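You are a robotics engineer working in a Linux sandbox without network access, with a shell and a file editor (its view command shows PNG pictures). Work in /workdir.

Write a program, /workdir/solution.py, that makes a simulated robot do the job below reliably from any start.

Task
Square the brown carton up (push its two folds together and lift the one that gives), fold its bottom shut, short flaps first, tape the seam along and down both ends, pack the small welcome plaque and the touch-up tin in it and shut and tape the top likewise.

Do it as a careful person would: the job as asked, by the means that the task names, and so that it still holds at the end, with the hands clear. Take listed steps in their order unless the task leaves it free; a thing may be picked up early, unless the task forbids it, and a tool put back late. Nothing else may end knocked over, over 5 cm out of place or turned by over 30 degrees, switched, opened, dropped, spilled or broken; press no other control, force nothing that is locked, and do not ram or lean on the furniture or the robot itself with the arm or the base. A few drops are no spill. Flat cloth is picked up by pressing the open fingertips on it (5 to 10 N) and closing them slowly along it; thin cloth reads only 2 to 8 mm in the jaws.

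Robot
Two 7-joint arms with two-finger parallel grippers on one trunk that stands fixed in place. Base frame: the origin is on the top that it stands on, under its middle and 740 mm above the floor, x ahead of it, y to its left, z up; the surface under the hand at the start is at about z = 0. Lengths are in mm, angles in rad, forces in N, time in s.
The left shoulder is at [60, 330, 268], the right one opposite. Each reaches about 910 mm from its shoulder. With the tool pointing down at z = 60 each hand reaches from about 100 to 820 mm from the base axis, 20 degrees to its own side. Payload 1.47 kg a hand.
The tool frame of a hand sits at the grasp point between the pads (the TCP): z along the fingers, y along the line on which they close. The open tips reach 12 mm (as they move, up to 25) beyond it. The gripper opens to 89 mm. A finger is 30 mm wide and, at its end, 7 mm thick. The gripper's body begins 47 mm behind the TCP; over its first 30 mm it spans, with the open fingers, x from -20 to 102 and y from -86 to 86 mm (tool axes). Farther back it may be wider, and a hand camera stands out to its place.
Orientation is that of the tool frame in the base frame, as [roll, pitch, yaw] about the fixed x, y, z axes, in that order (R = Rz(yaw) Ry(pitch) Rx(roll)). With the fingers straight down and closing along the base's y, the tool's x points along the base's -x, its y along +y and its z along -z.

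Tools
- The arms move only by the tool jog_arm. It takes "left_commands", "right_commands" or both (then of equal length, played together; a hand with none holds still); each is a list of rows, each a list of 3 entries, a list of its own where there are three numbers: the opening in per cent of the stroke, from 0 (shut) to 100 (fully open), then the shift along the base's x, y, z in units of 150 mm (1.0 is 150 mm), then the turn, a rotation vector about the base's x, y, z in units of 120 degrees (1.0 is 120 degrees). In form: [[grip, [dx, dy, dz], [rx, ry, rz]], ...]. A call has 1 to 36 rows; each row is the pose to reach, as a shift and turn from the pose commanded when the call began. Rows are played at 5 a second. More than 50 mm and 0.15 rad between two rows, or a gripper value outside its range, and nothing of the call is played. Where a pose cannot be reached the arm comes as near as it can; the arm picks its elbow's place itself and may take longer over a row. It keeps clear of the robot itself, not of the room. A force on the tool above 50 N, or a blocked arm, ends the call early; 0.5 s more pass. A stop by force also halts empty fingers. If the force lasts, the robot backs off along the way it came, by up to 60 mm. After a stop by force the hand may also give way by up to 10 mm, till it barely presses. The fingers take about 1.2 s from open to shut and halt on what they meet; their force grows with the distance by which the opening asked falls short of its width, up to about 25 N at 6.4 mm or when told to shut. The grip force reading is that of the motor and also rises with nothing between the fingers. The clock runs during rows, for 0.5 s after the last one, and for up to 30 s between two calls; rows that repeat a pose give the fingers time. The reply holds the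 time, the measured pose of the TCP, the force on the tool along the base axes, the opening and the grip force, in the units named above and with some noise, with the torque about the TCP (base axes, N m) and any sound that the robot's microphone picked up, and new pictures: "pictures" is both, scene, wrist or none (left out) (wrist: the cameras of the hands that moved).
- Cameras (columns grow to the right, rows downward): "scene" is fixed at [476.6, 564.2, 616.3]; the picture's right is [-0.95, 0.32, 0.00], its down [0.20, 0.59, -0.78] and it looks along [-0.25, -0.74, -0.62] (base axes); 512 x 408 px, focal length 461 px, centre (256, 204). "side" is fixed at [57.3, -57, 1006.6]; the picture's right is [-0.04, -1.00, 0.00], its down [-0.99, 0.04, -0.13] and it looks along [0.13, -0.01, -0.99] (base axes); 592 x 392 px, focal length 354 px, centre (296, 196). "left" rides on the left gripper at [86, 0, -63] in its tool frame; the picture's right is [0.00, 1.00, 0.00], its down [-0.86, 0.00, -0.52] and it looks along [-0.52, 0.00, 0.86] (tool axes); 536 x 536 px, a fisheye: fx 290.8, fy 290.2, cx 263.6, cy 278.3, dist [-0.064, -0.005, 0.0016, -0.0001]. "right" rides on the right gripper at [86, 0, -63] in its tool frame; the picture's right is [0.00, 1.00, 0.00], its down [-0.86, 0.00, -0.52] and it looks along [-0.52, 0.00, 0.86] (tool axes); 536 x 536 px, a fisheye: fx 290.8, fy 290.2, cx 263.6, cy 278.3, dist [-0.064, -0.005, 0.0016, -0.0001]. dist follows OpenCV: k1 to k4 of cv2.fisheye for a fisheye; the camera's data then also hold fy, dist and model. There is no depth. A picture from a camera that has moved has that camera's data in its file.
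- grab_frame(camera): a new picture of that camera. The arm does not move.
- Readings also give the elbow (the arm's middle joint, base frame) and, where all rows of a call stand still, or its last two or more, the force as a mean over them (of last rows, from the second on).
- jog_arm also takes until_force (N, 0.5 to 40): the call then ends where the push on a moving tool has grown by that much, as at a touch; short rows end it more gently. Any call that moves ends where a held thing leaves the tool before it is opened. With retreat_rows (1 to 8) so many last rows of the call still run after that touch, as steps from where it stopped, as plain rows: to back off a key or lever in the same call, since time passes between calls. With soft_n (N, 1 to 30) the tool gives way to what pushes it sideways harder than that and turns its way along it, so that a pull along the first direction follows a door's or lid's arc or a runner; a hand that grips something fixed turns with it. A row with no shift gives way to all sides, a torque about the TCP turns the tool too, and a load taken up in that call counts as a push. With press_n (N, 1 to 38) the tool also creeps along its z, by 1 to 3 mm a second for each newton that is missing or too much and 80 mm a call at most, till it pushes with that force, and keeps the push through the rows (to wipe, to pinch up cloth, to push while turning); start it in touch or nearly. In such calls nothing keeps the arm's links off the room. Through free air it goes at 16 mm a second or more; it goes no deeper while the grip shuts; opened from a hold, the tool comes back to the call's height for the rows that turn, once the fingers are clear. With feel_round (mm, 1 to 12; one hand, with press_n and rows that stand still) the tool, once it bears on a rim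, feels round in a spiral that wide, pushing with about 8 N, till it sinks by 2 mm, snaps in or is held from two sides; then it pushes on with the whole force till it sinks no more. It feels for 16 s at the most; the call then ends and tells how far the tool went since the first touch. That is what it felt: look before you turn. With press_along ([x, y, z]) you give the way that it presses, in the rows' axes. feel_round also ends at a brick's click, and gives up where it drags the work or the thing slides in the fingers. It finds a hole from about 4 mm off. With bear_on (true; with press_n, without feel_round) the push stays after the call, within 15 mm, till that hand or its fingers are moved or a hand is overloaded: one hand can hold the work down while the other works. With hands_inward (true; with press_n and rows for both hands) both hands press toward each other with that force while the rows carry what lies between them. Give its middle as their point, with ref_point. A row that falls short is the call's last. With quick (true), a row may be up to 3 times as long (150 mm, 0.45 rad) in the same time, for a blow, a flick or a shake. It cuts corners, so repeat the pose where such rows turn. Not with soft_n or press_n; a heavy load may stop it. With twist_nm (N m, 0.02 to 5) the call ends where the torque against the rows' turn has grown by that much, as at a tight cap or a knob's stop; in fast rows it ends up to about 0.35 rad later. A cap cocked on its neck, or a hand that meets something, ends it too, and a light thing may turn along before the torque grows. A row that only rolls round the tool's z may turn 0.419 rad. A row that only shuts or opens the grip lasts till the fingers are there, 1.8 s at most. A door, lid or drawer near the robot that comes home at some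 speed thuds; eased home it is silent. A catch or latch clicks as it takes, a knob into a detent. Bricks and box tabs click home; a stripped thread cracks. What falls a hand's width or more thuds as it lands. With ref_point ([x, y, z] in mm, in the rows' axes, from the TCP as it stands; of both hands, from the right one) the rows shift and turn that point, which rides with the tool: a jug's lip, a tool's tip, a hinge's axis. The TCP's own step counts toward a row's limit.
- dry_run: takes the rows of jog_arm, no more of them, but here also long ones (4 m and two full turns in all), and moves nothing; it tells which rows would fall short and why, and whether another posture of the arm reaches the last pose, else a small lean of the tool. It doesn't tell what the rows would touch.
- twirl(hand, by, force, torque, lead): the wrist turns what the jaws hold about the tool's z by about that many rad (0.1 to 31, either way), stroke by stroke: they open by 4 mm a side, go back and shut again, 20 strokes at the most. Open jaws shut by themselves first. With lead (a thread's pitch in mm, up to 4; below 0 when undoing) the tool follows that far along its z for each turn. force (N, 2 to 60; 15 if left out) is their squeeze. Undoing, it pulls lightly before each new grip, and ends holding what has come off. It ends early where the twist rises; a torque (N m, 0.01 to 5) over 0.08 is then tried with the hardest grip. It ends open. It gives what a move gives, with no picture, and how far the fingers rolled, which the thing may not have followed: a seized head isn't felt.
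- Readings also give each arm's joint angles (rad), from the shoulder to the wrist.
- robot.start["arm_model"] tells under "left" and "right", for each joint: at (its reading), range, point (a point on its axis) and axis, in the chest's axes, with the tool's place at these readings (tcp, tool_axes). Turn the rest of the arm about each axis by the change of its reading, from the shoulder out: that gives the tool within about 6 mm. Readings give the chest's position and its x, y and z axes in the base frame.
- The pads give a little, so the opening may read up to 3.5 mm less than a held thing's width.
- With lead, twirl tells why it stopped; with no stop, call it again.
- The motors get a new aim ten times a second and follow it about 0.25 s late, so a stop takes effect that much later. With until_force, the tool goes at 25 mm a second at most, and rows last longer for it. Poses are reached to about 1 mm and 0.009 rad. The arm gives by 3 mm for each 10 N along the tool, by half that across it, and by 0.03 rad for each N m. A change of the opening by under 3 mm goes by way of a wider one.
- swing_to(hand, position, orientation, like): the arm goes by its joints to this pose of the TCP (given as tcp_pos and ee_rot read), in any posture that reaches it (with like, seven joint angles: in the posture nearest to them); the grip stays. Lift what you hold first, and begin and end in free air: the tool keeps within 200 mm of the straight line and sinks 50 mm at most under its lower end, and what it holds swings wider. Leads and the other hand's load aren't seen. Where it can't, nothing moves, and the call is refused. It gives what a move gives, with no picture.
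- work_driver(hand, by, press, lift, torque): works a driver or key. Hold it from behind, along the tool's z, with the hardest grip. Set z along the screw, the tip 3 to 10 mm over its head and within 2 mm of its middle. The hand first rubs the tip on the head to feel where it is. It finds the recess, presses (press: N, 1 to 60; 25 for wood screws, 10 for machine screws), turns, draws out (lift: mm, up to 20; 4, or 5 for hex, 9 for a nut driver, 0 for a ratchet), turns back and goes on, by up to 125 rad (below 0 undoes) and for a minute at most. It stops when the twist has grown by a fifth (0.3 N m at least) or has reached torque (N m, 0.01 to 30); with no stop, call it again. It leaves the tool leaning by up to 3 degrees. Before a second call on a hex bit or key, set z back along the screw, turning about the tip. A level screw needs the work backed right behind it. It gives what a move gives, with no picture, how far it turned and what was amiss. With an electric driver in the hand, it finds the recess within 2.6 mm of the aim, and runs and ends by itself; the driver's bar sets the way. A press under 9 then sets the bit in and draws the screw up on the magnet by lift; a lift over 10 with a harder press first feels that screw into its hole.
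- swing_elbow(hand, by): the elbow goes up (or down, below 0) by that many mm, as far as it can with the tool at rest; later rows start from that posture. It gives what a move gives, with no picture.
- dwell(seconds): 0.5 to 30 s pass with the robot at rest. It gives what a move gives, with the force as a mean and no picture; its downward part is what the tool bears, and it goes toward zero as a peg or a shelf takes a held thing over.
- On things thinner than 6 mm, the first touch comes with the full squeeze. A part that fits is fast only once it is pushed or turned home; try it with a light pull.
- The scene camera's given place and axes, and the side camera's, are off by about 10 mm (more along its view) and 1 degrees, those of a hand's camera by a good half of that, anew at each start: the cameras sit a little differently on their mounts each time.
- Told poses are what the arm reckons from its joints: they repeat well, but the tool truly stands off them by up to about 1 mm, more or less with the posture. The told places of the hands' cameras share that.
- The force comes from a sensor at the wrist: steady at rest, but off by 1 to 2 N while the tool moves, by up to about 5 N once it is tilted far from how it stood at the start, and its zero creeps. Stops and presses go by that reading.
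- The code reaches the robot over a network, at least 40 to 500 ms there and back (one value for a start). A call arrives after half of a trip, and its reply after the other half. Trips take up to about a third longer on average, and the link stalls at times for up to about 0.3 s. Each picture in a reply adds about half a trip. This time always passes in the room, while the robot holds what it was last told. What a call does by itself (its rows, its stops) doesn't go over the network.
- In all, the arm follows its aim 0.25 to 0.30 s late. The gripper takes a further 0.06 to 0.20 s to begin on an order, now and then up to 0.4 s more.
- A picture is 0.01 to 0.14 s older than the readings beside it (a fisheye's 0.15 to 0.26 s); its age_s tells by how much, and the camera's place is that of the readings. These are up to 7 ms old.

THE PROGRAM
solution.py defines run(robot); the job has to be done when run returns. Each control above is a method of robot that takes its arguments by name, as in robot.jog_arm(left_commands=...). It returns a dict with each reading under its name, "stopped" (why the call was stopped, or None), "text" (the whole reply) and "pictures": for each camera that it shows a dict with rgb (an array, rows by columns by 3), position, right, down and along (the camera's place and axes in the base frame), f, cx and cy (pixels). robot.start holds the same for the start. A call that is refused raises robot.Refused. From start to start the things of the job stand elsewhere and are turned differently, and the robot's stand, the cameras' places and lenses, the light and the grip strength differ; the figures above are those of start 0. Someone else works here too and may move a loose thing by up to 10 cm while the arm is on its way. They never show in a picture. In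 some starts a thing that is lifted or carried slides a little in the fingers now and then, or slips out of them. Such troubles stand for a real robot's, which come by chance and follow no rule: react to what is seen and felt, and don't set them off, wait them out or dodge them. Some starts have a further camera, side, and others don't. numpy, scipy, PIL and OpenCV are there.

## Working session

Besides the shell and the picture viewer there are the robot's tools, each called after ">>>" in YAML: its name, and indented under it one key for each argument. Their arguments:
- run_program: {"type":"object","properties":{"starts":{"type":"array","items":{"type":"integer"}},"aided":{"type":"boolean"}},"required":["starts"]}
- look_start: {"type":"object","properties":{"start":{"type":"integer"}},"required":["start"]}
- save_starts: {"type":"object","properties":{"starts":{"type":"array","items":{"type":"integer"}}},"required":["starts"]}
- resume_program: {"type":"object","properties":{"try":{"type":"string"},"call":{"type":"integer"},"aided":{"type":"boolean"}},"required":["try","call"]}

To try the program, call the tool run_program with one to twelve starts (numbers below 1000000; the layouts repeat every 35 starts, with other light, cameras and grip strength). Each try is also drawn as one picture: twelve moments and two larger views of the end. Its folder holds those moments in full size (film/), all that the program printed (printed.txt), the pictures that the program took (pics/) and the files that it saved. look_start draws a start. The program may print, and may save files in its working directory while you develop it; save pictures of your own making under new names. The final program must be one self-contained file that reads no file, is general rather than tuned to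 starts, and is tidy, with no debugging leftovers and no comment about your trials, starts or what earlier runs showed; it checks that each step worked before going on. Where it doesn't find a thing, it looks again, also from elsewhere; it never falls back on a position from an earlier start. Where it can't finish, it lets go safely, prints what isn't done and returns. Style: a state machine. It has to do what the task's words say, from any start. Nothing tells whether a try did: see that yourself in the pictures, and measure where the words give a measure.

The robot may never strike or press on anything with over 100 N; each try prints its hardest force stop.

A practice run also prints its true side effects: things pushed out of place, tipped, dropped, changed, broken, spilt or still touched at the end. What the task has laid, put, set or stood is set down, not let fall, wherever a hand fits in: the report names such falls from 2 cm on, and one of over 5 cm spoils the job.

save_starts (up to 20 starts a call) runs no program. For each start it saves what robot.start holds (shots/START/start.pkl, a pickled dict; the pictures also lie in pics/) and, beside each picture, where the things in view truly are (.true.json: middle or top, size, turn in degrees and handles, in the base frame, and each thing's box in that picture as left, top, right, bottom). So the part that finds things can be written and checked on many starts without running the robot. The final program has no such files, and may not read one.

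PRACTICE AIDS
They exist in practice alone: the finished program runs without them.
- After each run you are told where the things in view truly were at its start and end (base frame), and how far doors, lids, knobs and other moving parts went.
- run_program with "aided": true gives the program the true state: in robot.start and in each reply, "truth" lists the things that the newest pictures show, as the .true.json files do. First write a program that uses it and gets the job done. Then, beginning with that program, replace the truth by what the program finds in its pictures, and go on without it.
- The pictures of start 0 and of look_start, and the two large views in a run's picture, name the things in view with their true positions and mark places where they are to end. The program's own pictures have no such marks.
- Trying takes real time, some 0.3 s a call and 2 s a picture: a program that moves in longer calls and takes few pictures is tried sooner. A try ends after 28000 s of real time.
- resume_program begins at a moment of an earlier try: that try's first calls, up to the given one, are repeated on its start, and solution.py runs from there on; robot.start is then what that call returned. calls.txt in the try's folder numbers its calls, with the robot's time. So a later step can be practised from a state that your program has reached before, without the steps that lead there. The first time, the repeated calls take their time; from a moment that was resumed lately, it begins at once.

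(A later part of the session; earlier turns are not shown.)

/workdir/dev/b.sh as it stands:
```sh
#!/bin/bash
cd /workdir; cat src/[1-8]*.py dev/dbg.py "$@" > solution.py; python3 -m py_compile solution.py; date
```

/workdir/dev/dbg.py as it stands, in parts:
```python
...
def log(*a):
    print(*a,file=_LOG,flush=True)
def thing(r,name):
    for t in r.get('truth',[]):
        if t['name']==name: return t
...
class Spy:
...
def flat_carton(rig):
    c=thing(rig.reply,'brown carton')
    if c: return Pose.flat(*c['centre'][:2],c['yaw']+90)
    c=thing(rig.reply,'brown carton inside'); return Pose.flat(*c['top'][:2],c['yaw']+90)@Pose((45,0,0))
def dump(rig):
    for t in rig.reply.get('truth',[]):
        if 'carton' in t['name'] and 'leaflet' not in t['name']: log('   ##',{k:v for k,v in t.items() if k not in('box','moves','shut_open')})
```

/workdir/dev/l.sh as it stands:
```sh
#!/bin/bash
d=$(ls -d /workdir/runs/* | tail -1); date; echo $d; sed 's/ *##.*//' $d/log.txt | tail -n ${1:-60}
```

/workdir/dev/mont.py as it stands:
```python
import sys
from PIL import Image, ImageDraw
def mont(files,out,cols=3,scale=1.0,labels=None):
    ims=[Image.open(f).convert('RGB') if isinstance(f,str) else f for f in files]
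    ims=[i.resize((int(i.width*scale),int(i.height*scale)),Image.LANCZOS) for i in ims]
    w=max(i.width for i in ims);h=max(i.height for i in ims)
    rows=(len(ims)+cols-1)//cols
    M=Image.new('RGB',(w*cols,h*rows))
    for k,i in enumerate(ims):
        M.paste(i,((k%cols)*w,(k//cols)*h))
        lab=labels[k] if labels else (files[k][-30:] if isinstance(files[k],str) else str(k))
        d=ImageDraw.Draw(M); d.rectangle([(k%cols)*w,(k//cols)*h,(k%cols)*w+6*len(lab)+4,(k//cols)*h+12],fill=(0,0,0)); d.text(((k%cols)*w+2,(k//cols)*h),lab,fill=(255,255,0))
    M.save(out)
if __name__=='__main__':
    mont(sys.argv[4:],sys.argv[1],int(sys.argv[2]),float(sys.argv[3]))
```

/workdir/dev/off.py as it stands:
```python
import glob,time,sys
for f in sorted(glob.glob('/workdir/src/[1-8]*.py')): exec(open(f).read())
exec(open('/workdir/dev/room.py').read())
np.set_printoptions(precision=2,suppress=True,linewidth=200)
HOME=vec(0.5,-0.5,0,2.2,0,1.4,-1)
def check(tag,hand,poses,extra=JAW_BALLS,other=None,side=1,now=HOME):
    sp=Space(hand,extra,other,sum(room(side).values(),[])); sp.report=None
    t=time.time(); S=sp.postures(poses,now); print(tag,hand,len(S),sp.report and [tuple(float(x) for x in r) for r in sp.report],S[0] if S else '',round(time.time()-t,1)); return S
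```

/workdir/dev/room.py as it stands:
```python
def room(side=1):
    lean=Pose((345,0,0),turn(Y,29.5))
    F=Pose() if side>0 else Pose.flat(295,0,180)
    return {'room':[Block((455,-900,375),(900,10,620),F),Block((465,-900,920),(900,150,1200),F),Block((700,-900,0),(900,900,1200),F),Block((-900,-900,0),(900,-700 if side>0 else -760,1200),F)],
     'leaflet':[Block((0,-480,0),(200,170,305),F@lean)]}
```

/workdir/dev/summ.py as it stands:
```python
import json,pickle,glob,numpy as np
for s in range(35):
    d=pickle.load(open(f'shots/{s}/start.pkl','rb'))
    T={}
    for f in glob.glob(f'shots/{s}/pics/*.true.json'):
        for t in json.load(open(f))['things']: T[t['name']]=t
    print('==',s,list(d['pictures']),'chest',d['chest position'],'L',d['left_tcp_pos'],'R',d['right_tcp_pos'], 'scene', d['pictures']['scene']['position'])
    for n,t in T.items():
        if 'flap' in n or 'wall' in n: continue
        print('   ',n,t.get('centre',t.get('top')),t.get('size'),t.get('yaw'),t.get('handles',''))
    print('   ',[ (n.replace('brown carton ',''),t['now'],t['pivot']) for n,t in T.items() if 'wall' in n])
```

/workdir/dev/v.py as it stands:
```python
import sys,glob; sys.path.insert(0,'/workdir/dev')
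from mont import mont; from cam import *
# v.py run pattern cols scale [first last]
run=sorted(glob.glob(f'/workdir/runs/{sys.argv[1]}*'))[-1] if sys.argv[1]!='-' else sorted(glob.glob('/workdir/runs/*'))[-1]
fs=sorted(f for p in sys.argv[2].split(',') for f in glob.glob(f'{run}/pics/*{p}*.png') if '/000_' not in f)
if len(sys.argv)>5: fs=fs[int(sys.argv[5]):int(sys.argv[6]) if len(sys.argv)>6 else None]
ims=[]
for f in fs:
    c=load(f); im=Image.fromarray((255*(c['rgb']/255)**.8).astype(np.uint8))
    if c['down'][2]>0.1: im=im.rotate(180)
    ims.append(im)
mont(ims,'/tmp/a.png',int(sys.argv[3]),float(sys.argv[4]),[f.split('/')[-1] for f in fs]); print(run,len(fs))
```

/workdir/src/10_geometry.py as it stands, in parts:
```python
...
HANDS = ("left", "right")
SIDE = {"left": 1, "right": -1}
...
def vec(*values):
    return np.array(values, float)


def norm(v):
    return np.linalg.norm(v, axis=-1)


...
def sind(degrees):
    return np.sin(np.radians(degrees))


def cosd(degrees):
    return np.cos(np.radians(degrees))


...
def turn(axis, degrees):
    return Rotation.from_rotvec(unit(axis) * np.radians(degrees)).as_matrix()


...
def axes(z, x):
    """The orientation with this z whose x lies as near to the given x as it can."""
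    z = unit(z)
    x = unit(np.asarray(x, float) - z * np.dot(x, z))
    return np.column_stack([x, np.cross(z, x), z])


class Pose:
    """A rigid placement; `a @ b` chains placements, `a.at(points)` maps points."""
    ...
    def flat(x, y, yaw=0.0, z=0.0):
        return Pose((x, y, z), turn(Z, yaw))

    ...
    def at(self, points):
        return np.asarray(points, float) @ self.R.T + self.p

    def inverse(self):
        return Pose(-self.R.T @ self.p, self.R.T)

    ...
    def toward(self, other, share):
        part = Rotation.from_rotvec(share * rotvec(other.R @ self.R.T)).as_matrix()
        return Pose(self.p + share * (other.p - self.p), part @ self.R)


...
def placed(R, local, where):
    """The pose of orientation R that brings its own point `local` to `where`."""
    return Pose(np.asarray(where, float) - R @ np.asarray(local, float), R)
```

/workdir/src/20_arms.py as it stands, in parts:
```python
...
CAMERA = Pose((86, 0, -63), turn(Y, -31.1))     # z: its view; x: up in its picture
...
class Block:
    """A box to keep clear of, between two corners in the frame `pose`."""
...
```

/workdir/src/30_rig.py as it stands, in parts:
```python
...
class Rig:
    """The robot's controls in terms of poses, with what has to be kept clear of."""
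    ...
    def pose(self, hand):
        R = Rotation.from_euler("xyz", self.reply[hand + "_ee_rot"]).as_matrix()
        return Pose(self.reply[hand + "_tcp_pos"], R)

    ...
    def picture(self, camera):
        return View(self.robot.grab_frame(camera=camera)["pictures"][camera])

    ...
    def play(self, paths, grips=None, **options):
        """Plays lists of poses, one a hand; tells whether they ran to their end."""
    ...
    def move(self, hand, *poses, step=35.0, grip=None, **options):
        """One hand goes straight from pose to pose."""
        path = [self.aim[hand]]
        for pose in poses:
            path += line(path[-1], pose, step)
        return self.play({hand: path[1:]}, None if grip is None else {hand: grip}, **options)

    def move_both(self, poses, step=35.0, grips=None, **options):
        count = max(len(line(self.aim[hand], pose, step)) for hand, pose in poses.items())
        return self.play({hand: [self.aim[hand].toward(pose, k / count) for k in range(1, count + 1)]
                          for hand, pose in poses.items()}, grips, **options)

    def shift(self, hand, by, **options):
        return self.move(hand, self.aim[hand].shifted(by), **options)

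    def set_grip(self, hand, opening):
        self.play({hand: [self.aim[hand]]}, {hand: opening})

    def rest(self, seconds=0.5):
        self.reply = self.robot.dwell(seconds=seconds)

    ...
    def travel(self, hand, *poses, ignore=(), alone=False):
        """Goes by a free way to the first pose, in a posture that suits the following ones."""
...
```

>>> resume_program:
  try: "013_start26"
  call: 18
  aided: true

```text
start 26: the program crashed; ended at 69 s after 23 calls; force stops 0; side effects: carton right is still touched; carton back is still touched; carton left is still touched; picture: runs/016_start26/film.png
truly, at the start (base frame, mm): brown carton middle [162.0, -36.0, 2.0], turned -107.0 degrees; small welcome plaque middle [323.0, 339.0, 10.0], turned 109.0 degrees; brown carton inside top [119.0, -23.0, 89.0], turned -107.0 degrees; touch-up tin middle [169.0, 210.0, 23.0], turned 101.0 degrees; carton leaflet middle [552.0, -96.0, 133.0], turned -73.0 degrees; brown carton left top flap middle [258.0, -29.0, 9.0], turned to 0.0 degrees (shut 90.0, open 0.0); brown carton front top flap middle [251.0, -63.0, 2.0], turned to 0.0 degrees (shut 90.0, open 0.0); brown carton left wall middle [172.0, -2.0, 9.0], turned to 2.0 degrees (shut 90.0, open 0.0); brown carton back top flap middle [201.0, -226.0, 12.0], turned to 0.0 degrees (shut 90.0, open 0.0); brown carton left bottom flap middle [86.0, 24.0, 9.0], turned to 0.0 degrees (shut 90.0, open 0.0); brown carton front bottom flap middle [72.0, -8.0, 2.0], turned to 0.0 degrees (shut 90.0, open 0.0); brown carton back wall middle [112.0, -198.0, 12.0], turned to 178.0 degrees (shut 90.0, open 0.0)
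truly, at the end (base frame, mm): brown carton middle [209.0, 8.0, 7.0], turned -92.0 degrees; small welcome plaque middle [323.0, 339.0, 10.0], turned 109.0 degrees; brown carton inside top [166.0, 7.0, 95.0], turned -92.0 degrees; touch-up tin middle [169.0, 210.0, 23.0], turned 101.0 degrees; brown carton left wall middle [214.0, 112.0, 96.0], turned to 79.4 degrees (shut 90.0, open 0.0); brown carton right wall middle [207.0, -132.0, 87.0], turned to 79.4 degrees (shut 90.0, open 0.0); brown carton back wall middle [212.0, -29.0, 176.0], turned to 100.6 degrees (shut 90.0, open 0.0); brown carton left bottom flap middle [124.0, 115.0, 98.0], turned to -1.1 degrees (shut 90.0, open 0.0); brown carton left top flap middle [304.0, 109.0, 94.0], turned to -0.0 degrees (shut 90.0, open 0.0); brown carton right top flap middle [297.0, -134.0, 85.0], turned to 0.0 degrees (shut 90.0, open 0.0); brown carton back top flap middle [305.0, -31.0, 174.0], turned to -0.0 degrees (shut 90.0, open 0.0); brown carton right bottom flap middle [117.0, -128.0, 89.0], turned to 1.1 degrees (shut 90.0, open 0.0); brown carton back bottom flap middle [118.0, -26.0, 179.0], turned to 0.0 degrees (shut 90.0, open 0.0); brown carton front bottom flap middle [115.0, 11.0, 10.0], turned to 1.1 degrees (shut 90.0, open 0.0); brown carton front top flap middle [303.0, 6.0, 6.0], turned to 1.4 degrees (shut 90.0, open 0.0); carton leaflet middle [552.0, -96.0, 133.0], turned -73.0 degrees
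truly, parts that move: brown carton left top flap turns from 90 (shut) to 0 (open) degrees: 0 at the start, 0 to 0 on the way, -0 at the end; brown carton front top flap turns from 90 (shut) to 0 (open) degrees: 0 at the start, 0 to 1.4 on the way, 1.4 at the end; brown carton left wall turns from 90 (shut) to 0 (open) degrees: 2 at the start, 2 to 79.4 on the way, 79.4 at the end; brown carton back top flap turns from 90 (shut) to 0 (open) degrees: 0 at the start, 0 to 0 on the way, -0 at the end; brown carton left bottom flap turns from 90 (shut) to 0 (open) degrees: 0 at the start, -1.6 to 0 on the way, -1.1 at the end; brown carton front bottom flap turns from 90 (shut) to 0 (open) degrees: 0 at the start, 0 to 2.1 on the way, 1.1 at the end; brown carton back wall turns from 90 (shut) to 0 (open) degrees: 178 at the start, 100.6 to 178 on the way, 100.6 at the end; brown carton right wall turns from 90 (shut) to 0 (open) degrees: 2 at the start, 2 to 79.4 on the way, 79.4 at the end
Traceback (most recent call last):
  File "solution.py", line 494, in run
    rig.play({Rr:[right(y0+np.interp(t,(10,40),(lead,2))+170*(1-cosd(t)),5+170*(sind(t)-sind(2))-min(t,40)/4) for t in T],L:[left(max(0,t-40)*.6,1.5+max(0,t-40)*.25) for t in T]})
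    ~~~~~~~~^^^^^^^^^^^^^^^^^^^^^^^^^^^^^^^^^^^^^^^^^^^^^^^^^^^^^^^^^^^^^^^^^^^^^^^^^^^^^^^^^^^^^^^^^^^^^^^^^^^^^^^^^^^^^^^^^^^^^^^^^^^^^^^^^^^^^^^^^^^^^^^^^^^^^^^^^^^^^^^^^^^^^^^
  File "solution.py", line 358, in play
    self.reply = self.robot.jog_arm(**rows, **options)
                 ~~~~~~~~~~~~~~~~~~^^^^^^^^^^^^^^^^^^^
  File "solution.py", line 455, in f
    try: r=getattr(s._r,name)(**kw)
           ~~~~~~~~~~~~~~~~~~^^^^^^
Refused: row 1 steps farther than a row can; nothing moved
```

```bash
cd /workdir && dev/l.sh | grep .; python3 dev/v.py - scene,left,right 3 0.9
```

```text
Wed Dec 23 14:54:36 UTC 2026
/workdir/runs/016_start26
1 jog_a 38.4 R[210,-316,78] F[-1.0,0.4,-0.7] w0 bw=178 lw=2 rw=2 C[210,0,2] y-92 t0
2 jog_a 42.6 R[206,-265,72] F[-0.3,0.1,-0.4] w88 bw=178 lw=2 rw=2 C[210,0,2] y-92 t0
3 jog_a 43.6 L[215,135,27] F[-0.5,0.2,0.4] w0 bw=178 lw=2 rw=2 C[210,0,2] y-93 t0
4 jog_a 44.9 R[205,-265,28] F[-0.1,0.0,0.0] w88 bw=178 lw=2 rw=2 C[210,0,2] y-93 t0
5 grab_frame left 
6 jog_a 48.4 R[207,-248,28] F[-0.4,-0.4,0.0] w89 bw=178 lw=2 rw=2 C[210,2,2] y-92 t0  !! stopped in row 12 (right hand): touch
y0 -288.38298659175695
7 jog_a 49.8 L[214,138,26] F[-0.1,4.4,1.8] w0 R[206,-246,31] F[-0.5,-5.3,-1.3] w89 bw=178 lw=2 rw=2 C[210,4,3] y-92 t0
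8 jog_a 51.2 L[213,140,26] F[0.3,9.2,4.3] w0 R[206,-244,35] F[-0.4,-11.1,-1.1] w89 bw=178 lw=2 rw=2 C[209,5,4] y-92 t1
9 jog_a 52.6 L[213,142,26] F[0.5,12.6,5.6] w0 R[207,-241,39] F[-0.8,-15.1,-0.5] w89 bw=178 lw=2 rw=2 C[209,7,5] y-92 t2
10 jog_a 53.8 L[213,143,25] F[0.9,15.5,6.7] w0 R[206,-239,39] F[-0.7,-18.8,-0.3] w89 bw=174 lw=6 rw=6 C[209,8,2] y-92 t0
11 grab_frame scene 
12 grab_frame right 
13 grab_frame left 
14 jog_a 56.2 L[212,144,25] F[1.1,17.3,7.4] w0 R[206,-238,48] F[-0.7,-21.1,0.7] w89 bw=171 lw=9 C[209,9,2] y-92 t0
15 jog_a 58.0 L[212,147,25] F[1.4,24.9,11.1] w0 R[205,-233,72] F[-1.2,-20.2,-7.7] w89 bB=7 fB=2 lB=-2 rB=-6 bw=172 lw=8 C[208,12,9] y-92 t3
16 grab_frame scene 
17 jog_a 60.2 L[212,145,24] F[0.6,19.2,7.0] w0 R[207,-223,100] F[-0.3,-14.1,3.5] w89 fB=1 lB=-1 rB=1 bw=154 lw=26 C[208,10,3] y-92 t1
18 jog_a 62.0 L[212,145,24] F[0.1,18.8,6.9] w0 R[208,-211,122] F[-0.4,-12.6,5.2] w89 fB=1 lB=-1 rB=1 bw=146 lw=34 C[208,9,3] y-92 t1
19 jog_a 63.8 L[212,146,26] F[-1.9,14.7,5.1] w0 R[209,-191,146] F[-0.7,-16.9,12.9] w89 fB=1 lB=-1 rB=1 bw=134 lw=46 C[208,9,4] y-92 t1
20 jog_a 66.1 L[212,148,27] F[-5.6,15.2,11.8] w0 R[210,-167,166] F[-1.8,-17.2,20.4] w89 fB=1 lB=-1 rB=1 bw=123 lw=57 C[208,9,6] y-92 t2
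21 jog_a 67.5 L[212,149,27] F[-4.4,18.3,12.6] w0 R[210,-150,175] F[-5.5,-14.8,24.5] w90 fB=1 lB=-1 rB=1 bw=115 lw=65 C[208,9,6] y-92 t2  !! left hand out of reach, approached as far as the arm can: row 3 (row 3: the arm would meet the robot's body; short by 1.0 mm and 0.052 rad)
22 jog_a 68.5 L[212,148,27] F[-3.9,17.4,11.1] w0 R[212,-126,181] F[-7.2,-11.7,41.7] w87 fB=1 lB=-1 rB=1 fT=1 bw=101 lw=79 C[209,9,7] y-92 t2  !! left hand out of reach, approached as far as the arm can: row 1 (row 1: the arm would meet the robot's body; short by 7.0 mm and 0.14 rad)
23 jog_arm REFUSED row 1 steps farther than a row can; nothing moved
/workdir/runs/016_start26 5
```

View /tmp/a.png

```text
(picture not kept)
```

```bash
cd /workdir && cat > /tmp/o.py <<'EOF'
exec(open('/workdir/dev/off.py').read())
def hold(hand,al,ph,cam):
    s=SIDE[hand]
    # hand leans by al from the wall normal toward direction ph (0=up, 90=+x)
    R=turn(Y,ph)@axes([0,-s*cosd(al),-sind(al)],cam*Z)
    return placed(R,(15*cam,0,12),(0,s*122,0))
for hand in ('right',):
  for al in (0,15,30):
    for ph in ((-90,-45,0) if al==0 else (-45,-20,0,30,60)):
      for cam in (1,-1):
        if al==0 and cam<0: continue
        H=hold(hand,al,ph,cam)
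        P=[Pose((x,20,z),turn(Y,a))@H for x,z,a in((215,88,0),(225,170,0),(230,175,45),(235,170,90),(235,136,90))]
        check(f'al{al} ph{ph} cam{cam}',hand,P)
EOF
python3 /tmp/o.py; python3 dev/summ.py | head -40
```

```text
al0 ph-90 cam1 right 0 [(0.35, -26.0, 0.1), (0.13, -7.0, 0.07)]  0.1
al0 ph-45 cam1 right 0 [(0.31, -26.0, 0.09), (0.31, -36.0, 0.1)]  0.1
al0 ph0 cam1 right 0 [(0.28, -41.0, 0.1), (0.25, -54.0, 0.11)]  0.1
al15 ph-45 cam1 right 2 [(0.21, 6.0, 0.12), (0.15, 4.0, 0.1)] [ 1.56 -1.41 -2.63  2.76 -2.68 -0.31 -0.7 ] 0.1
al15 ph-45 cam-1 right 0 [(0.0, -22.0, 0.12), (-1.0, -28.0, 0.25)]  0.1
al15 ph-20 cam1 right 0 [(0.27, -14.0, 0.1), (0.25, -13.0, 0.11)]  0.1
al15 ph-20 cam-1 right 0 [(0.01, -6.0, 0.11), (0.06, -16.0, 0.1)]  0.1
al15 ph0 cam1 right 0 [(0.18, -5.0, 0.15), (0.18, -6.0, 0.15)]  0.1
al15 ph0 cam-1 right 0 [(0.26, -24.0, 0.09), (0.25, -24.0, 0.09)]  0.1
al15 ph30 cam1 right 1 [(0.08, 7.0, 0.14), (0.29, -12.0, 0.13)] [ 0.13  0.16 -0.18  2.97  1.39  1.37 -2.6 ] 0.1
al15 ph30 cam-1 right 10 [(0.11, 11.0, 0.19), (0.09, 7.0, 0.13)] [ 1.43  0.8  -1.28  2.97  1.66  2.1   0.52] 0.1
al15 ph60 cam1 right 16 [(0.18, 31.0, 0.12), (0.18, 31.0, 0.12)] [ 0.11  0.29 -0.18  2.88  1.29  1.48 -2.12] 0.1
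al15 ph60 cam-1 right 9 [(0.18, 31.0, 0.12), (0.18, 31.0, 0.12)] [ 0.1   0.29 -0.17  2.88  1.29  1.48  1.02] 0.1
al30 ph-45 cam1 right 0 [(0.01, -30.0, 0.17), (-1.0, -33.0, 0.18)]  0.0
al30 ph-45 cam-1 right 0 [(-1.0, -74.0, 0.3)]  0.0
al30 ph-20 cam1 right 0 [(0.12, -55.0, 0.18), (0.11, -55.0, 0.19)]  0.0
al30 ph-20 cam-1 right 0 [(0.15, -55.0, 0.17), (0.04, -49.0, 0.14)]  0.1
al30 ph0 cam1 right 0 [(0.25, -77.0, 0.16), (0.25, -77.0, 0.16)]  0.0
al30 ph0 cam-1 right 0 [(0.11, -50.0, 0.1), (0.29, -77.0, 0.14)]  0.1
al30 ph30 cam1 right 14 [(0.15, 1.0, 0.12), (0.15, 1.0, 0.12)] [ 0.19 -0.11 -0.08  2.98  1.28  1.18 -2.27] 0.1
al30 ph30 cam-1 right 11 [(0.16, 1.0, 0.12), (0.15, 1.0, 0.12)] [-0.15 -0.11  0.27  2.98  1.3   1.21  0.86] 0.1
al30 ph60 cam1 right 19 [(0.33, 10.0, 0.09), (0.33, 10.0, 0.09)] [ 0.05  0.19 -0.02  2.79  1.11  1.39 -1.89] 0.1
al30 ph60 cam-1 right 15 [(0.37, 9.0, 0.16), (0.33, 10.0, 0.09)] [ 1.35  0.69 -1.24  2.75  1.35  1.97  1.08] 0.1
== 0 ['scene', 'right', 'left', 'side'] chest [-0.1, -0.1, 268.0] L [525.6, 10.8, 256.3] R [354.9, -296.4, 335.2] scene [476.6 564.2 616.3]
    brown carton [138.0, -147.0, 2.0] [240.0, 101.0, 4.0] -86.0 
    small welcome plaque [291.0, 172.0, 10.0] [200.0, 52.0, 19.0] -50.0 
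    brown carton inside [93.0, -150.0, 89.0] [228.0, 158.0] -86.0 
    touch-up tin [112.0, 67.0, 23.0] [51.0, 51.0, 46.0] 123.0 
    carton leaflet [548.0, -206.0, 133.0] [420.0, 193.0, 265.0] -102.0 
    red tape gun [161.0, -559.0, 29.0] [307.0, 125.0, 58.0] 17.0 [[77.0, -603.0, 29.0]]
    [('back wall', 178.0, [156.0, -436.0, 10.0]), ('left wall', 2.0, [141.0, -197.0, 10.0])]
== 1 ['scene', 'right', 'left', 'side'] chest [0.2, -0.1, 267.9] L [404.4, 224.6, 269.7] R [451.9, -103.4, 248.7] scene [-179.1  354.9  861. ]
    brown carton [138.0, -58.0, 2.0] [240.0, 101.0, 4.0] -94.0 
    small welcome plaque [292.0, 177.0, 10.0] [200.0, 52.0, 19.0] -61.0 
    brown carton inside [93.0, -55.0, 89.0] [228.0, 158.0] -94.0 
    touch-up tin [110.0, 174.0, 23.0] [51.0, 51.0, 46.0] 164.0 
    carton leaflet [557.0, -153.0, 133.0] [420.0, 193.0, 265.0] -93.0 
    [('left wall', 2.0, [134.0, -107.0, 10.0]), ('back wall', 178.0, [119.0, -347.0, 10.0])]
== 2 ['scene', 'right', 'left', 'side'] chest [0.2, 0.1, 268.1] L [449.7, 110.5, 255.6] R [384.2, -256.0, 341.6] scene [-308.6  379.5  673.9]
    brown carton [198.0, -117.0, 2.0] [240.0, 101.0, 4.0] -87.0 
    small welcome plaque [227.0, 139.0, 10.0] [200.0, 52.0, 19.0] 69.0 
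    brown carton inside [153.0, -119.0, 89.0] [228.0, 158.0] -87.0 
    touch-up tin [61.0, 140.0, 23.0] [51.0, 51.0, 46.0] -70.0 
    carton leaflet [481.0, -179.0, 133.0] [420.0, 193.0, 265.0] -84.0 
    [('back wall', 178.0, [211.0, -406.0, 10.0]), ('left wall', 2.0, [200.0, -167.0, 10.0])]
== 3 ['scene', 'right', 'left', 'side'] chest [-0.1, -0.0, 268.0] L [424.6, 185.5, 264.8] R [425.0, -183.5, 295.5] scene [-331.8  349.8  762.8]
    brown carton [192.0, -76.0, 2.0] [240.0, 101.0, 4.0] -106.0 
    small welcome plaque [308.0, 171.0, 10.0] [200.0, 52.0, 19.0] -125.0 
    brown carton inside [150.0, -64.0, 89.0] [228.0, 158.0] -106.0 
    touch-up tin [22.0, 124.0, 23.0] [51.0, 51.0, 46.0] 66.0 
    carton leaflet [484.0, -251.0, 133.0] [420.0, 193.0, 265.0] -84.0 
    [('left wall', 2.0, [178.0, -124.0, 10.0]), ('back wall', 178.0, [111.0, -355.0, 10.0])]
== 4 ['scene', 'right', 'left', 'side'] chest [0.2, 0.1, 268.0] L [384.1, 77.7, 314.9] R [399.1, -355.1, 306.9] scene [-269.7  252.6  815.7]
    brown carton [148.0, -129.0, 2.0] [240.0, 101.0, 4.0] -85.0 
    small welcome plaque [300.0, 136.0, 10.0] [200.0, 52.0, 19.0] 106.0 
    brown carton inside [104.0, -132.0, 89.0] [228.0, 158.0] -85.0 
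    touch-up tin [120.0, 129.0, 23.0] [51.0, 51.0, 46.0] -26.0 
    carton leaflet [511.0, -161.0, 133.0] [420.0, 193.0, 265.0] -83.0 
    red tape gun [182.0, -569.0, 29.0] [307.0, 125.0, 58.0] 0.0 [[89.0, -587.0, 29.0]]
    [('back wall', 178.0, [171.0, -418.0, 10.0]), ('left wall', 2.0, [152.0, -179.0, 10.0])]
== 5 ['scene', 'right', 'left', 'side'] chest [0.0, -0.0, 268.1] L [462.2, -26.3, 299.6] R [396.5, -400.5, 338.9] scene [-91.9 359.8 885.5]
    brown carton [148.0, -137.0, 2.0] [240.0, 101.0, 4.0] -90.0 
    small welcome plaque [69.0, 184.0, 10.0] [200.0, 52.0, 19.0] -168.0 Traceback (most recent call last):
  File "/workdir/dev/summ.py", line 10, in <module>
    print('   ',n,t.get('centre',t.get('top')),t.get('size'),t.get('yaw'),t.get('handles',''))
    ~~~~~^^^^^^^^^^^^^^^^^^^^^^^^^^^^^^^^^^^^^^^^^^^^^^^^^^^^^^^^^^^^^^^^^^^^^^^^^^^^^^^^^^^^^
BrokenPipeError: [Errno 32] Broken pipe
```

```bash
cd /workdir && cat > dev/e3.py <<'EOF'
def run(robot):
    rig=Rig(Spy(robot)); L,Rr=HANDS; rig.blocks=room(); rig.blocks['low']=[Block((-100,-900,-10),(900,900,50))]
    C=flat_carton(rig); rig.grip[Rr]=0
    DL=axes([0,-sind(15),-cosd(15)],Y); DR=turn(Y,15)@axes([0,sind(15),-cosd(15)],-Y)
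    def hands(C,z): return {L:C@placed(DL,(15,0,25),(35,100,z[0])),Rr:C@placed(DR,(15,0,25),(35,-110,z[1]))}
    rig.move(L,hands(C,(40,40))[L],grip=0)
    rig.move_both(hands(C,(25,25))); rig.move_both(hands(C,(2,6)),step=5)
    G=Pose.flat(220,22,2)
    for k in range(1,4): rig.move_both(hands(C.toward(G,k/3),(2,6)),step=8)
    rig.move_both(hands(G,(90,90)))
    C=flat_carton(rig)
    R=turn(Y,15)@axes([0,sind(15),-cosd(15)],X)
    def left(t,z,y=120): return C@placed(turn(Y,15)@axes([0,-sind(t),-cosd(t)],Y),(-15,0,25),(0,y,z))
    def right(y,z): return C@placed(R,(0,44.4,12),(0,y,z))
    rig.set_grip(Rr,100)
    rig.travel(L,left(0,80,132),left(0,3),left(35,10),ignore=['low'])
    rig.travel(Rr,right(-305,80),right(-305,5),right(-240,125),right(-90,180),ignore=['low'],alone=True)
    rig.move_both({L:left(0,3,132),Rr:right(-305,5)}); rig.move(L,left(0,3))
    rig.move(Rr,right(-280,5),step=2,until_force=4)
    y0=(C.inverse()@rig.pose(Rr)).at((0,44.4,12))[1]; log('y0',y0)
    def fold(t,lift=3):
        d=vec(0,-240-170*cosd(t),170*sind(t)); d*=1-np.interp(t,(2,4,12,20,30,45,90),(0,17,18,12,8,5,3))/norm(d)
        d=turn(X,-min(lift,(t-2)/2))@d
        return right(y0+410+d[1],d[2]-1)
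    for T in ((2.5,3,3.5,4,6,8),range(10,21,2),range(23,42,3),range(44,63,3),range(65,84,3),(86,89,92,95)):
        rig.play({Rr:[fold(t) for t in T],L:[left(max(0,t-40)*.55,3+max(0,t-40)*.15) for t in T]})
    rig.move(Rr,fold(95,0.5),step=3)
    rig.picture('scene')
    rig.move(Rr,fold(90,.5),step=3);rig.move(Rr,fold(85,1),step=3);rig.move(Rr,fold(80,2),step=3); rig.shift(Rr,(0,-30,10),step=5); rig.rest(3)
    rig.picture('scene'); dump(rig)
EOF
dev/b.sh dev/room.py dev/e3.py
```

```text
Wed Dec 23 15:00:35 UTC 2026
```

>>> resume_program:
  try: "012_start26"
  call: 7
  aided: true

```text
start 26: the program ran to its end; ended at 70 s after 28 calls; force stops 0; side effects: none; picture: runs/017_start26/film.png
truly, at the start (base frame, mm): brown carton middle [162.0, -36.0, 2.0], turned -107.0 degrees; small welcome plaque middle [323.0, 339.0, 10.0], turned 109.0 degrees; brown carton inside top [119.0, -23.0, 89.0], turned -107.0 degrees; touch-up tin middle [169.0, 210.0, 23.0], turned 101.0 degrees; carton leaflet middle [552.0, -96.0, 133.0], turned -73.0 degrees; brown carton left top flap middle [258.0, -29.0, 9.0], turned to 0.0 degrees (shut 90.0, open 0.0); brown carton front top flap middle [251.0, -63.0, 2.0], turned to 0.0 degrees (shut 90.0, open 0.0); brown carton left wall middle [172.0, -2.0, 9.0], turned to 2.0 degrees (shut 90.0, open 0.0); brown carton back top flap middle [201.0, -226.0, 12.0], turned to 0.0 degrees (shut 90.0, open 0.0); brown carton left bottom flap middle [86.0, 24.0, 9.0], turned to 0.0 degrees (shut 90.0, open 0.0); brown carton front bottom flap middle [72.0, -8.0, 2.0], turned to 0.0 degrees (shut 90.0, open 0.0); brown carton back wall middle [112.0, -198.0, 12.0], turned to 178.0 degrees (shut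 90.0, open 0.0)
truly, at the end (base frame, mm): brown carton middle [218.0, 22.0, 2.0], turned -90.0 degrees; small welcome plaque middle [323.0, 339.0, 10.0], turned 109.0 degrees; brown carton inside top [173.0, 22.0, 89.0], turned -90.0 degrees; touch-up tin middle [169.0, 210.0, 23.0], turned 101.0 degrees; brown carton left wall middle [218.0, 72.0, 52.0], turned to 33.0 degrees (shut 90.0, open 0.0); brown carton back wall middle [217.0, -121.0, 98.0], turned to 147.0 degrees (shut 90.0, open 0.0); brown carton left top flap middle [308.0, 71.0, 52.0], turned to 0.0 degrees (shut 90.0, open 0.0); brown carton left bottom flap middle [128.0, 72.0, 52.0], turned to 0.0 degrees (shut 90.0, open 0.0); brown carton back top flap middle [311.0, -121.0, 98.0], turned to 0.0 degrees (shut 90.0, open 0.0); brown carton back bottom flap middle [124.0, -121.0, 98.0], turned to 0.0 degrees (shut 90.0, open 0.0); brown carton front top flap middle [311.0, 22.0, 2.0], turned to 0.3 degrees (shut 90.0, open 0.0); brown carton front bottom flap middle [124.0, 22.0, 2.0], turned to 0.1 degrees (shut 90.0, open 0.0); brown carton right bottom flap middle [127.0, -170.0, 48.0], turned to -0.0 degrees (shut 90.0, open 0.0); carton leaflet middle [552.0, -96.0, 133.0], turned -73.0 degrees; red tape gun middle [153.0, -525.0, 29.0], turned -12.0 degrees
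truly, parts that move: brown carton left top flap turns from 90 (shut) to 0 (open) degrees: 0 at the start, 0 to 0 on the way, 0 at the end; brown carton front top flap turns from 90 (shut) to 0 (open) degrees: 0 at the start, 0 to 0.3 on the way, 0.3 at the end; brown carton left wall turns from 90 (shut) to 0 (open) degrees: 2 at the start, 2 to 96.4 on the way, 33 at the end; brown carton back top flap turns from 90 (shut) to 0 (open) degrees: 0 at the start, 0 to 0 on the way, 0 at the end; brown carton left bottom flap turns from 90 (shut) to 0 (open) degrees: 0 at the start, 0 to 0 on the way, 0 at the end; brown carton front bottom flap turns from 90 (shut) to 0 (open) degrees: 0 at the start, 0 to 0.2 on the way, 0.1 at the end; brown carton back wall turns from 90 (shut) to 0 (open) degrees: 178 at the start, 83.6 to 178 on the way, 147 at the end; brown carton right top flap turns from 90 (shut) to 0 (open) degrees: -0 at the start, -0 to -0 on the way, 0 at the end
```

```bash
cd /workdir && dev/l.sh 45| grep .; grep '^ *##' $(ls -d runs/* | tail -1)/log.txt | sed 's/brown carton//; s/\.0\b//g; s/, /,/g'; python3 dev/v.py - scene 2 0.9
```

```text
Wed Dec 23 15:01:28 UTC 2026
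/workdir/runs/017_start26
1 jog_a 18.6 L[222,40,69] F[-0.5,0.0,0.1] w0 bw=178 lw=2
2 jog_a 20.6 L[223,40,54] F[-0.5,0.2,0.2] w0 R[173,-145,52] F[-0.2,-0.3,-0.1] w0 bw=178 lw=2
3 jog_a 22.4 L[223,40,35] F[-3.8,3.8,14.4] w0 R[173,-145,39] F[-3.0,-1.6,21.1] w0 bw=178 lw=2
4 jog_a 24.2 L[234,62,35] F[-1.5,-3.2,8.5] w0 R[201,-127,39] F[-8.4,-5.9,22.7] w0 bw=178 lw=2
5 jog_a 26.0 L[244,87,35] F[-1.2,-2.6,9.6] w0 R[232,-104,39] F[-7.6,-7.1,20.4] w0 bw=178 lw=2
6 jog_a 27.9 L[254,110,35] F[-0.8,-2.9,9.6] w0 R[262,-80,40] F[-7.3,-5.9,18.6] w0 bw=178 lw=2
7 jog_a 30.1 L[252,114,119] F[-0.4,-0.2,0.2] w0 R[266,-78,117] F[-0.4,0.0,-0.3] w0 bw=178 lw=2
8 jog_a 32.5 R[266,-78,117] F[-0.4,0.1,-0.5] w88 bw=178 lw=2
9 swing 34.6 L[393,50,309] F[-0.3,-0.2,-0.2] w0 bw=178 lw=2
10 swing 36.8 L[225,166,104] F[0.2,-0.2,0.0] w0 bw=178 lw=2
11 swing 39.8 R[224,-246,102] F[-0.4,0.3,-0.5] w88 bw=178 lw=2
12 jog_a 41.2 L[224,166,27] F[-0.5,-0.1,0.1] w0 R[224,-247,27] F[-1.8,0.0,2.4] w89 bw=178 lw=2
13 jog_a 42.3 L[224,154,27] F[-0.3,0.1,0.1] w0 bw=178 lw=2
14 jog_a 43.8 R[224,-243,28] F[-0.5,0.0,-0.9] w88 bw=178 lw=2  !! stopped in row 4 (right hand): touch
y0 -302.07690466571637
15 jog_a 45.8 L[224,157,27] F[-0.4,7.3,1.3] w0 R[224,-225,64] F[-0.2,-7.8,-0.5] w89 bw=178 lw=2
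16 jog_a 47.8 L[224,157,27] F[-0.6,8.6,1.5] w0 R[223,-220,97] F[-0.3,-8.3,-0.1] w89 bw=178 lw=2
17 jog_a 50.1 L[224,156,27] F[-0.7,4.3,0.2] w0 R[224,-191,150] F[-0.4,-3.8,0.0] w89 bw=144 lw=36
18 jog_a 52.3 L[223,159,27] F[-0.3,1.4,0.9] w0 R[224,-142,185] F[-0.6,-1.6,-0.6] w89 bw=119 lw=61
19 jog_a 54.5 L[224,164,29] F[1.4,3.9,6.9] w0 R[224,-82,201] F[-0.5,-1.4,-0.4] w89 bw=97 lw=83
20 jog_a 56.2 L[223,166,29] F[1.8,5.9,9.8] w0 R[224,-47,200] F[0.5,-1.2,1.0] w89 bw=84 lw=96
21 jog_a 58.0 R[223,-55,192] F[-1.8,-0.7,4.1] w89 bw=84 lw=96
22 grab_frame scene 
23 jog_a 60.2 R[224,-70,191] F[-0.3,-0.7,-0.8] w89 bw=92 lw=88 rw=88 C[218,18,2] y-90 t0
24 jog_a 62.0 R[224,-83,192] F[-0.5,-0.5,-0.9] w88 bw=97 lw=83 rw=83 C[218,18,3] y-90 t1
25 jog_a 63.6 R[224,-94,196] F[-0.4,-0.3,-1.0] w88 bw=102 lw=78 rw=78 C[218,19,6] y-90 t2
26 jog_a 65.9 R[224,-124,205] F[-0.3,0.1,-0.7] w88 bw=147 lw=33 rw=33 C[218,22,2] y-90 t0
27 dwell 69.7 L[223,166,29] F[1.6,5.3,9.6] w0 R[224,-124,205] F[-0.4,0.0,-0.7] w88 bw=147 lw=33 rw=33 C[218,22,2] y-90 t0
28 grab_frame scene 
   ## {'name': '','centre': [218,22,2],'size': [240,101,4],'yaw': -90,'tilt': 0,'foot_top_z': [0,4]}
   ## {'name': ' inside','top': [173,22,89],'size': [228,158],'yaw': -90}
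   ## {'name': ' left wall','centre': [218,72,52],'axis': [-1,0,0],'pivot': [218,-1,96],'now': 33}
   ## {'name': ' back wall','centre': [217,-121,98],'axis': [-1,0,0],'pivot': [217,-241,96],'now': 147}
   ## {'name': ' left top flap','centre': [308,71,52],'handles': [[342,71,52]],'axis': [0,0.84,-0.54],'pivot': [264,71,52],'now': 0}
   ## {'name': ' left bottom flap','centre': [128,72,52],'handles': [[93,49,67]],'axis': [0,-0.84,0.54],'pivot': [171,72,52],'now': 0}
   ## {'name': ' back top flap','centre': [311,-121,98],'handles': [[346,-121,98]],'axis': [0,1,0],'pivot': [268,-121,98],'now': 0}
   ## {'name': ' back bottom flap','centre': [124,-121,98],'handles': [[89,-159,98]],'axis': [0,-1,0],'pivot': [167,-121,98],'now': 0}
   ## {'name': ' right wall','centre': [217,-171,48],'axis': [-1,0,0],'pivot': [217,-98,4],'now': 33}
   ## {'name': ' front top flap','centre': [311,22,2],'handles': [[346,22,2]],'axis': [0,-1,0],'pivot': [268,22,2],'now': 0.3}
   ## {'name': ' front bottom flap','centre': [124,22,2],'handles': [[89,61,2]],'axis': [0,1,0],'pivot': [167,22,2],'now': 0.1}
   ## {'name': ' right top flap','centre': [307,-171,48],'handles': [[342,-171,48]],'axis': [0,-0.84,0.54],'pivot': [264,-171,48],'now': 0}
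   ## {'name': ' right bottom flap','centre': [127,-170,48],'handles': [[93,-147,33]],'axis': [0,0.84,-0.54],'pivot': [171,-170,48],'now': -0}
/workdir/runs/017_start26 2
```

View /tmp/a.png

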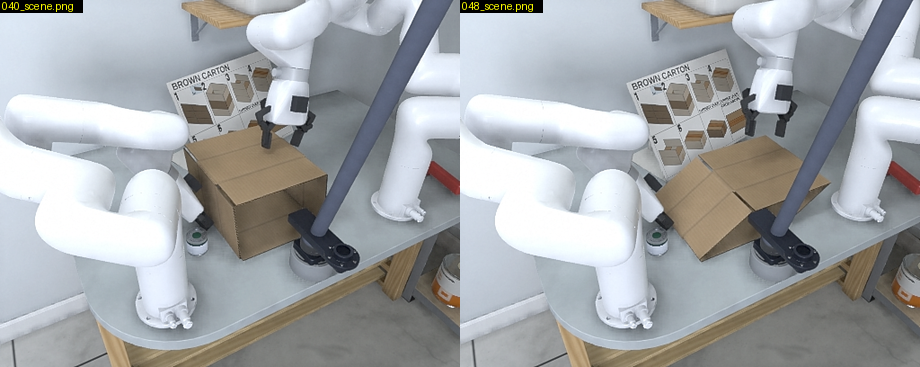

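```bash
cd /workdir && grep -E '^(13|18|19|20|27) ' runs/017_start26/log.txt | sed 's/.*##//'; sed -n 25,30p runs/017_start26/calls.txt
```

```text
 [2.676, -1.025, -1.693, 2.489, 2.129, -1.002, 0.201] [-0.01, -0.05, 0.0]
 [2.407, -1.054, -1.597, 2.621, 2.08, -0.855, 0.134] [2.238, -0.955, -1.141, 2.417, 2.562, -1.105, -1.634] [0.05, 0.0, -0.02] [-0.05, -0.03, -0.04]
 [2.161, -1.145, -1.56, 2.707, 2.044, -0.764, 0.016] [2.473, -0.864, -1.222, 2.26, 2.588, -1.082, -1.569] [0.18, -0.07, -0.03] [-0.06, -0.02, -0.03]
 [2.018, -1.222, -1.573, 2.745, 2.025, -0.724, -0.084] [2.628, -0.831, -1.312, 2.169, 2.578, -1.065, -1.538] [0.16, -0.04, -0.04] [-0.1, -0.05, 0.02]
 [2.019, -1.222, -1.573, 2.745, 2.025, -0.724, -0.084] [2.299, -0.927, -1.126, 2.347, 2.594, -1.131, -1.611] [0.15, -0.04, 0.0] [0.0, -0.03, -0.03]
25 52.3 s jog_arm
26 54.5 s jog_arm
27 56.2 s jog_arm
28 58.0 s jog_arm
29 58.3 s grab_frame
30 60.2 s jog_arm
```

```bash
cd /workdir && cat > dev/e5.py <<'EOF'
def run(robot):
    rig=Rig(Spy(robot)); L,Rr=HANDS; rig.blocks=room()
    C=flat_carton(rig); rig.grip[L]=0
    rig.blocks['c']=[Block((-140,-130,0),(140,150,180),C)]
    rig.shift(L,(10,40,50))
    cam=Pose((330,-60,330),axes([1,-0.1,-0.8],Z))
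    R=turn(Y,15)@axes([0,sind(15),-cosd(15)],X)
    def top(t,dz=0): return C@placed(R,(15,-46,12),(0,-120-170*cosd(t)+y0,4+170*sind(t)+dz))
    p=(C.inverse()@rig.pose(Rr)).at((15,-46,12)); y0=p[1]+120+170*cosd(96); log(p,y0)
    rig.travel(L,Pose((330,330,330),axes(-Z,X)))
    for T,back in ((120,60),(145,80),(165,100)):
        t0=thing(rig.reply,'brown carton left wall')['now']
        rig.move(Rr,*[top(t,-2) for t in np.linspace(t0,T,12)],step=12); rig.rest()
        for t1,t2 in zip(np.linspace(T,back,4),np.linspace(T,back,4)[1:]):
            rig.move(Rr,*[top(t,-2) for t in np.linspace(t1,t2,5)],step=12); rig.rest()
    rig.shift(Rr,(0,-30,30),step=5);rig.shift(Rr,(0,-60,0),step=5); rig.rest(3);rig.rest(20)
    rig.picture('scene')
    rig.travel(Rr,cam@CAMERA.inverse()); rig.picture('right')
EOF
dev/b.sh dev/room.py dev/e5.py
```

```text
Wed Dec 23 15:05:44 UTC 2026
```

>>> resume_program:
  try: "017_start26"
  call: 29
  aided: true

```text
start 26: the program ran to its end; ended at 171 s after 42 calls; force stops 0; side effects: none; picture: runs/018_start26/film.png
truly, at the start (base frame, mm): brown carton middle [162.0, -36.0, 2.0], turned -107.0 degrees; small welcome plaque middle [323.0, 339.0, 10.0], turned 109.0 degrees; brown carton inside top [119.0, -23.0, 89.0], turned -107.0 degrees; touch-up tin middle [169.0, 210.0, 23.0], turned 101.0 degrees; carton leaflet middle [552.0, -96.0, 133.0], turned -73.0 degrees; brown carton left top flap middle [258.0, -29.0, 9.0], turned to 0.0 degrees (shut 90.0, open 0.0); brown carton front top flap middle [251.0, -63.0, 2.0], turned to 0.0 degrees (shut 90.0, open 0.0); brown carton left wall middle [172.0, -2.0, 9.0], turned to 2.0 degrees (shut 90.0, open 0.0); brown carton back top flap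 middle [201.0, -226.0, 12.0], turned to 0.0 degrees (shut 90.0, open 0.0); brown carton left bottom flap middle [86.0, 24.0, 9.0], turned to 0.0 degrees (shut 90.0, open 0.0); brown carton front bottom flap middle [72.0, -8.0, 2.0], turned to 0.0 degrees (shut 90.0, open 0.0); brown carton back wall middle [112.0, -198.0, 12.0], turned to 178.0 degrees (shut 90.0, open 0.0)
truly, at the end (base frame, mm): brown carton middle [244.0, 183.0, 2.0], turned -103.0 degrees; small welcome plaque middle [331.0, 380.0, 10.0], turned 118.0 degrees; brown carton inside top [201.0, 193.0, 89.0], turned -103.0 degrees; touch-up tin middle [183.0, 346.0, 23.0], turned 140.0 degrees; brown carton back top flap middle [304.0, 23.0, 98.0], turned to 0.0 degrees (shut 90.0, open 0.0); carton leaflet middle [552.0, -96.0, 133.0], turned -73.0 degrees; brown carton back wall middle [212.0, 44.0, 98.0], turned to 147.0 degrees (shut 90.0, open 0.0); brown carton left top flap middle [343.0, 211.0, 51.0], turned to 1.3 degrees (shut 90.0, open 0.0); brown carton left wall middle [255.0, 231.0, 52.0], turned to 33.0 degrees (shut 90.0, open 0.0); brown carton back bottom flap middle [121.0, 65.0, 98.0], turned to 0.0 degrees (shut 90.0, open 0.0); brown carton front top flap middle [336.0, 162.0, 2.0], turned to 0.3 degrees (shut 90.0, open 0.0); brown carton left bottom flap middle [168.0, 251.0, 51.0], turned to 1.5 degrees (shut 90.0, open 0.0); brown carton right bottom flap middle [114.0, 16.0, 48.0], turned to -0.0 degrees (shut 90.0, open 0.0); brown carton front bottom flap middle [153.0, 204.0, 2.0], turned to 0.1 degrees (shut 90.0, open 0.0)
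truly, parts that move: brown carton left top flap turns from 90 (shut) to 0 (open) degrees: 0 at the start, 0 to 1.6 on the way, 1.3 at the end; brown carton front top flap turns from 90 (shut) to 0 (open) degrees: 0 at the start, 0 to 0.3 on the way, 0.3 at the end; brown carton left wall turns from 90 (shut) to 0 (open) degrees: 2 at the start, 2 to 96.4 on the way, 33 at the end; brown carton back top flap turns from 90 (shut) to 0 (open) degrees: 0 at the start, 0 to 0 on the way, 0 at the end; brown carton left bottom flap turns from 90 (shut) to 0 (open) degrees: 0 at the start, 0 to 3.1 on the way, 1.5 at the end; brown carton front bottom flap turns from 90 (shut) to 0 (open) degrees: 0 at the start, 0 to 0.2 on the way, 0.1 at the end; brown carton back wall turns from 90 (shut) to 0 (open) degrees: 178 at the start, 83.6 to 178 on the way, 147 at the end; brown carton right top flap turns from 90 (shut) to 0 (open) degrees: -0 at the start, -0 to -0 on the way, 0 at the end
```

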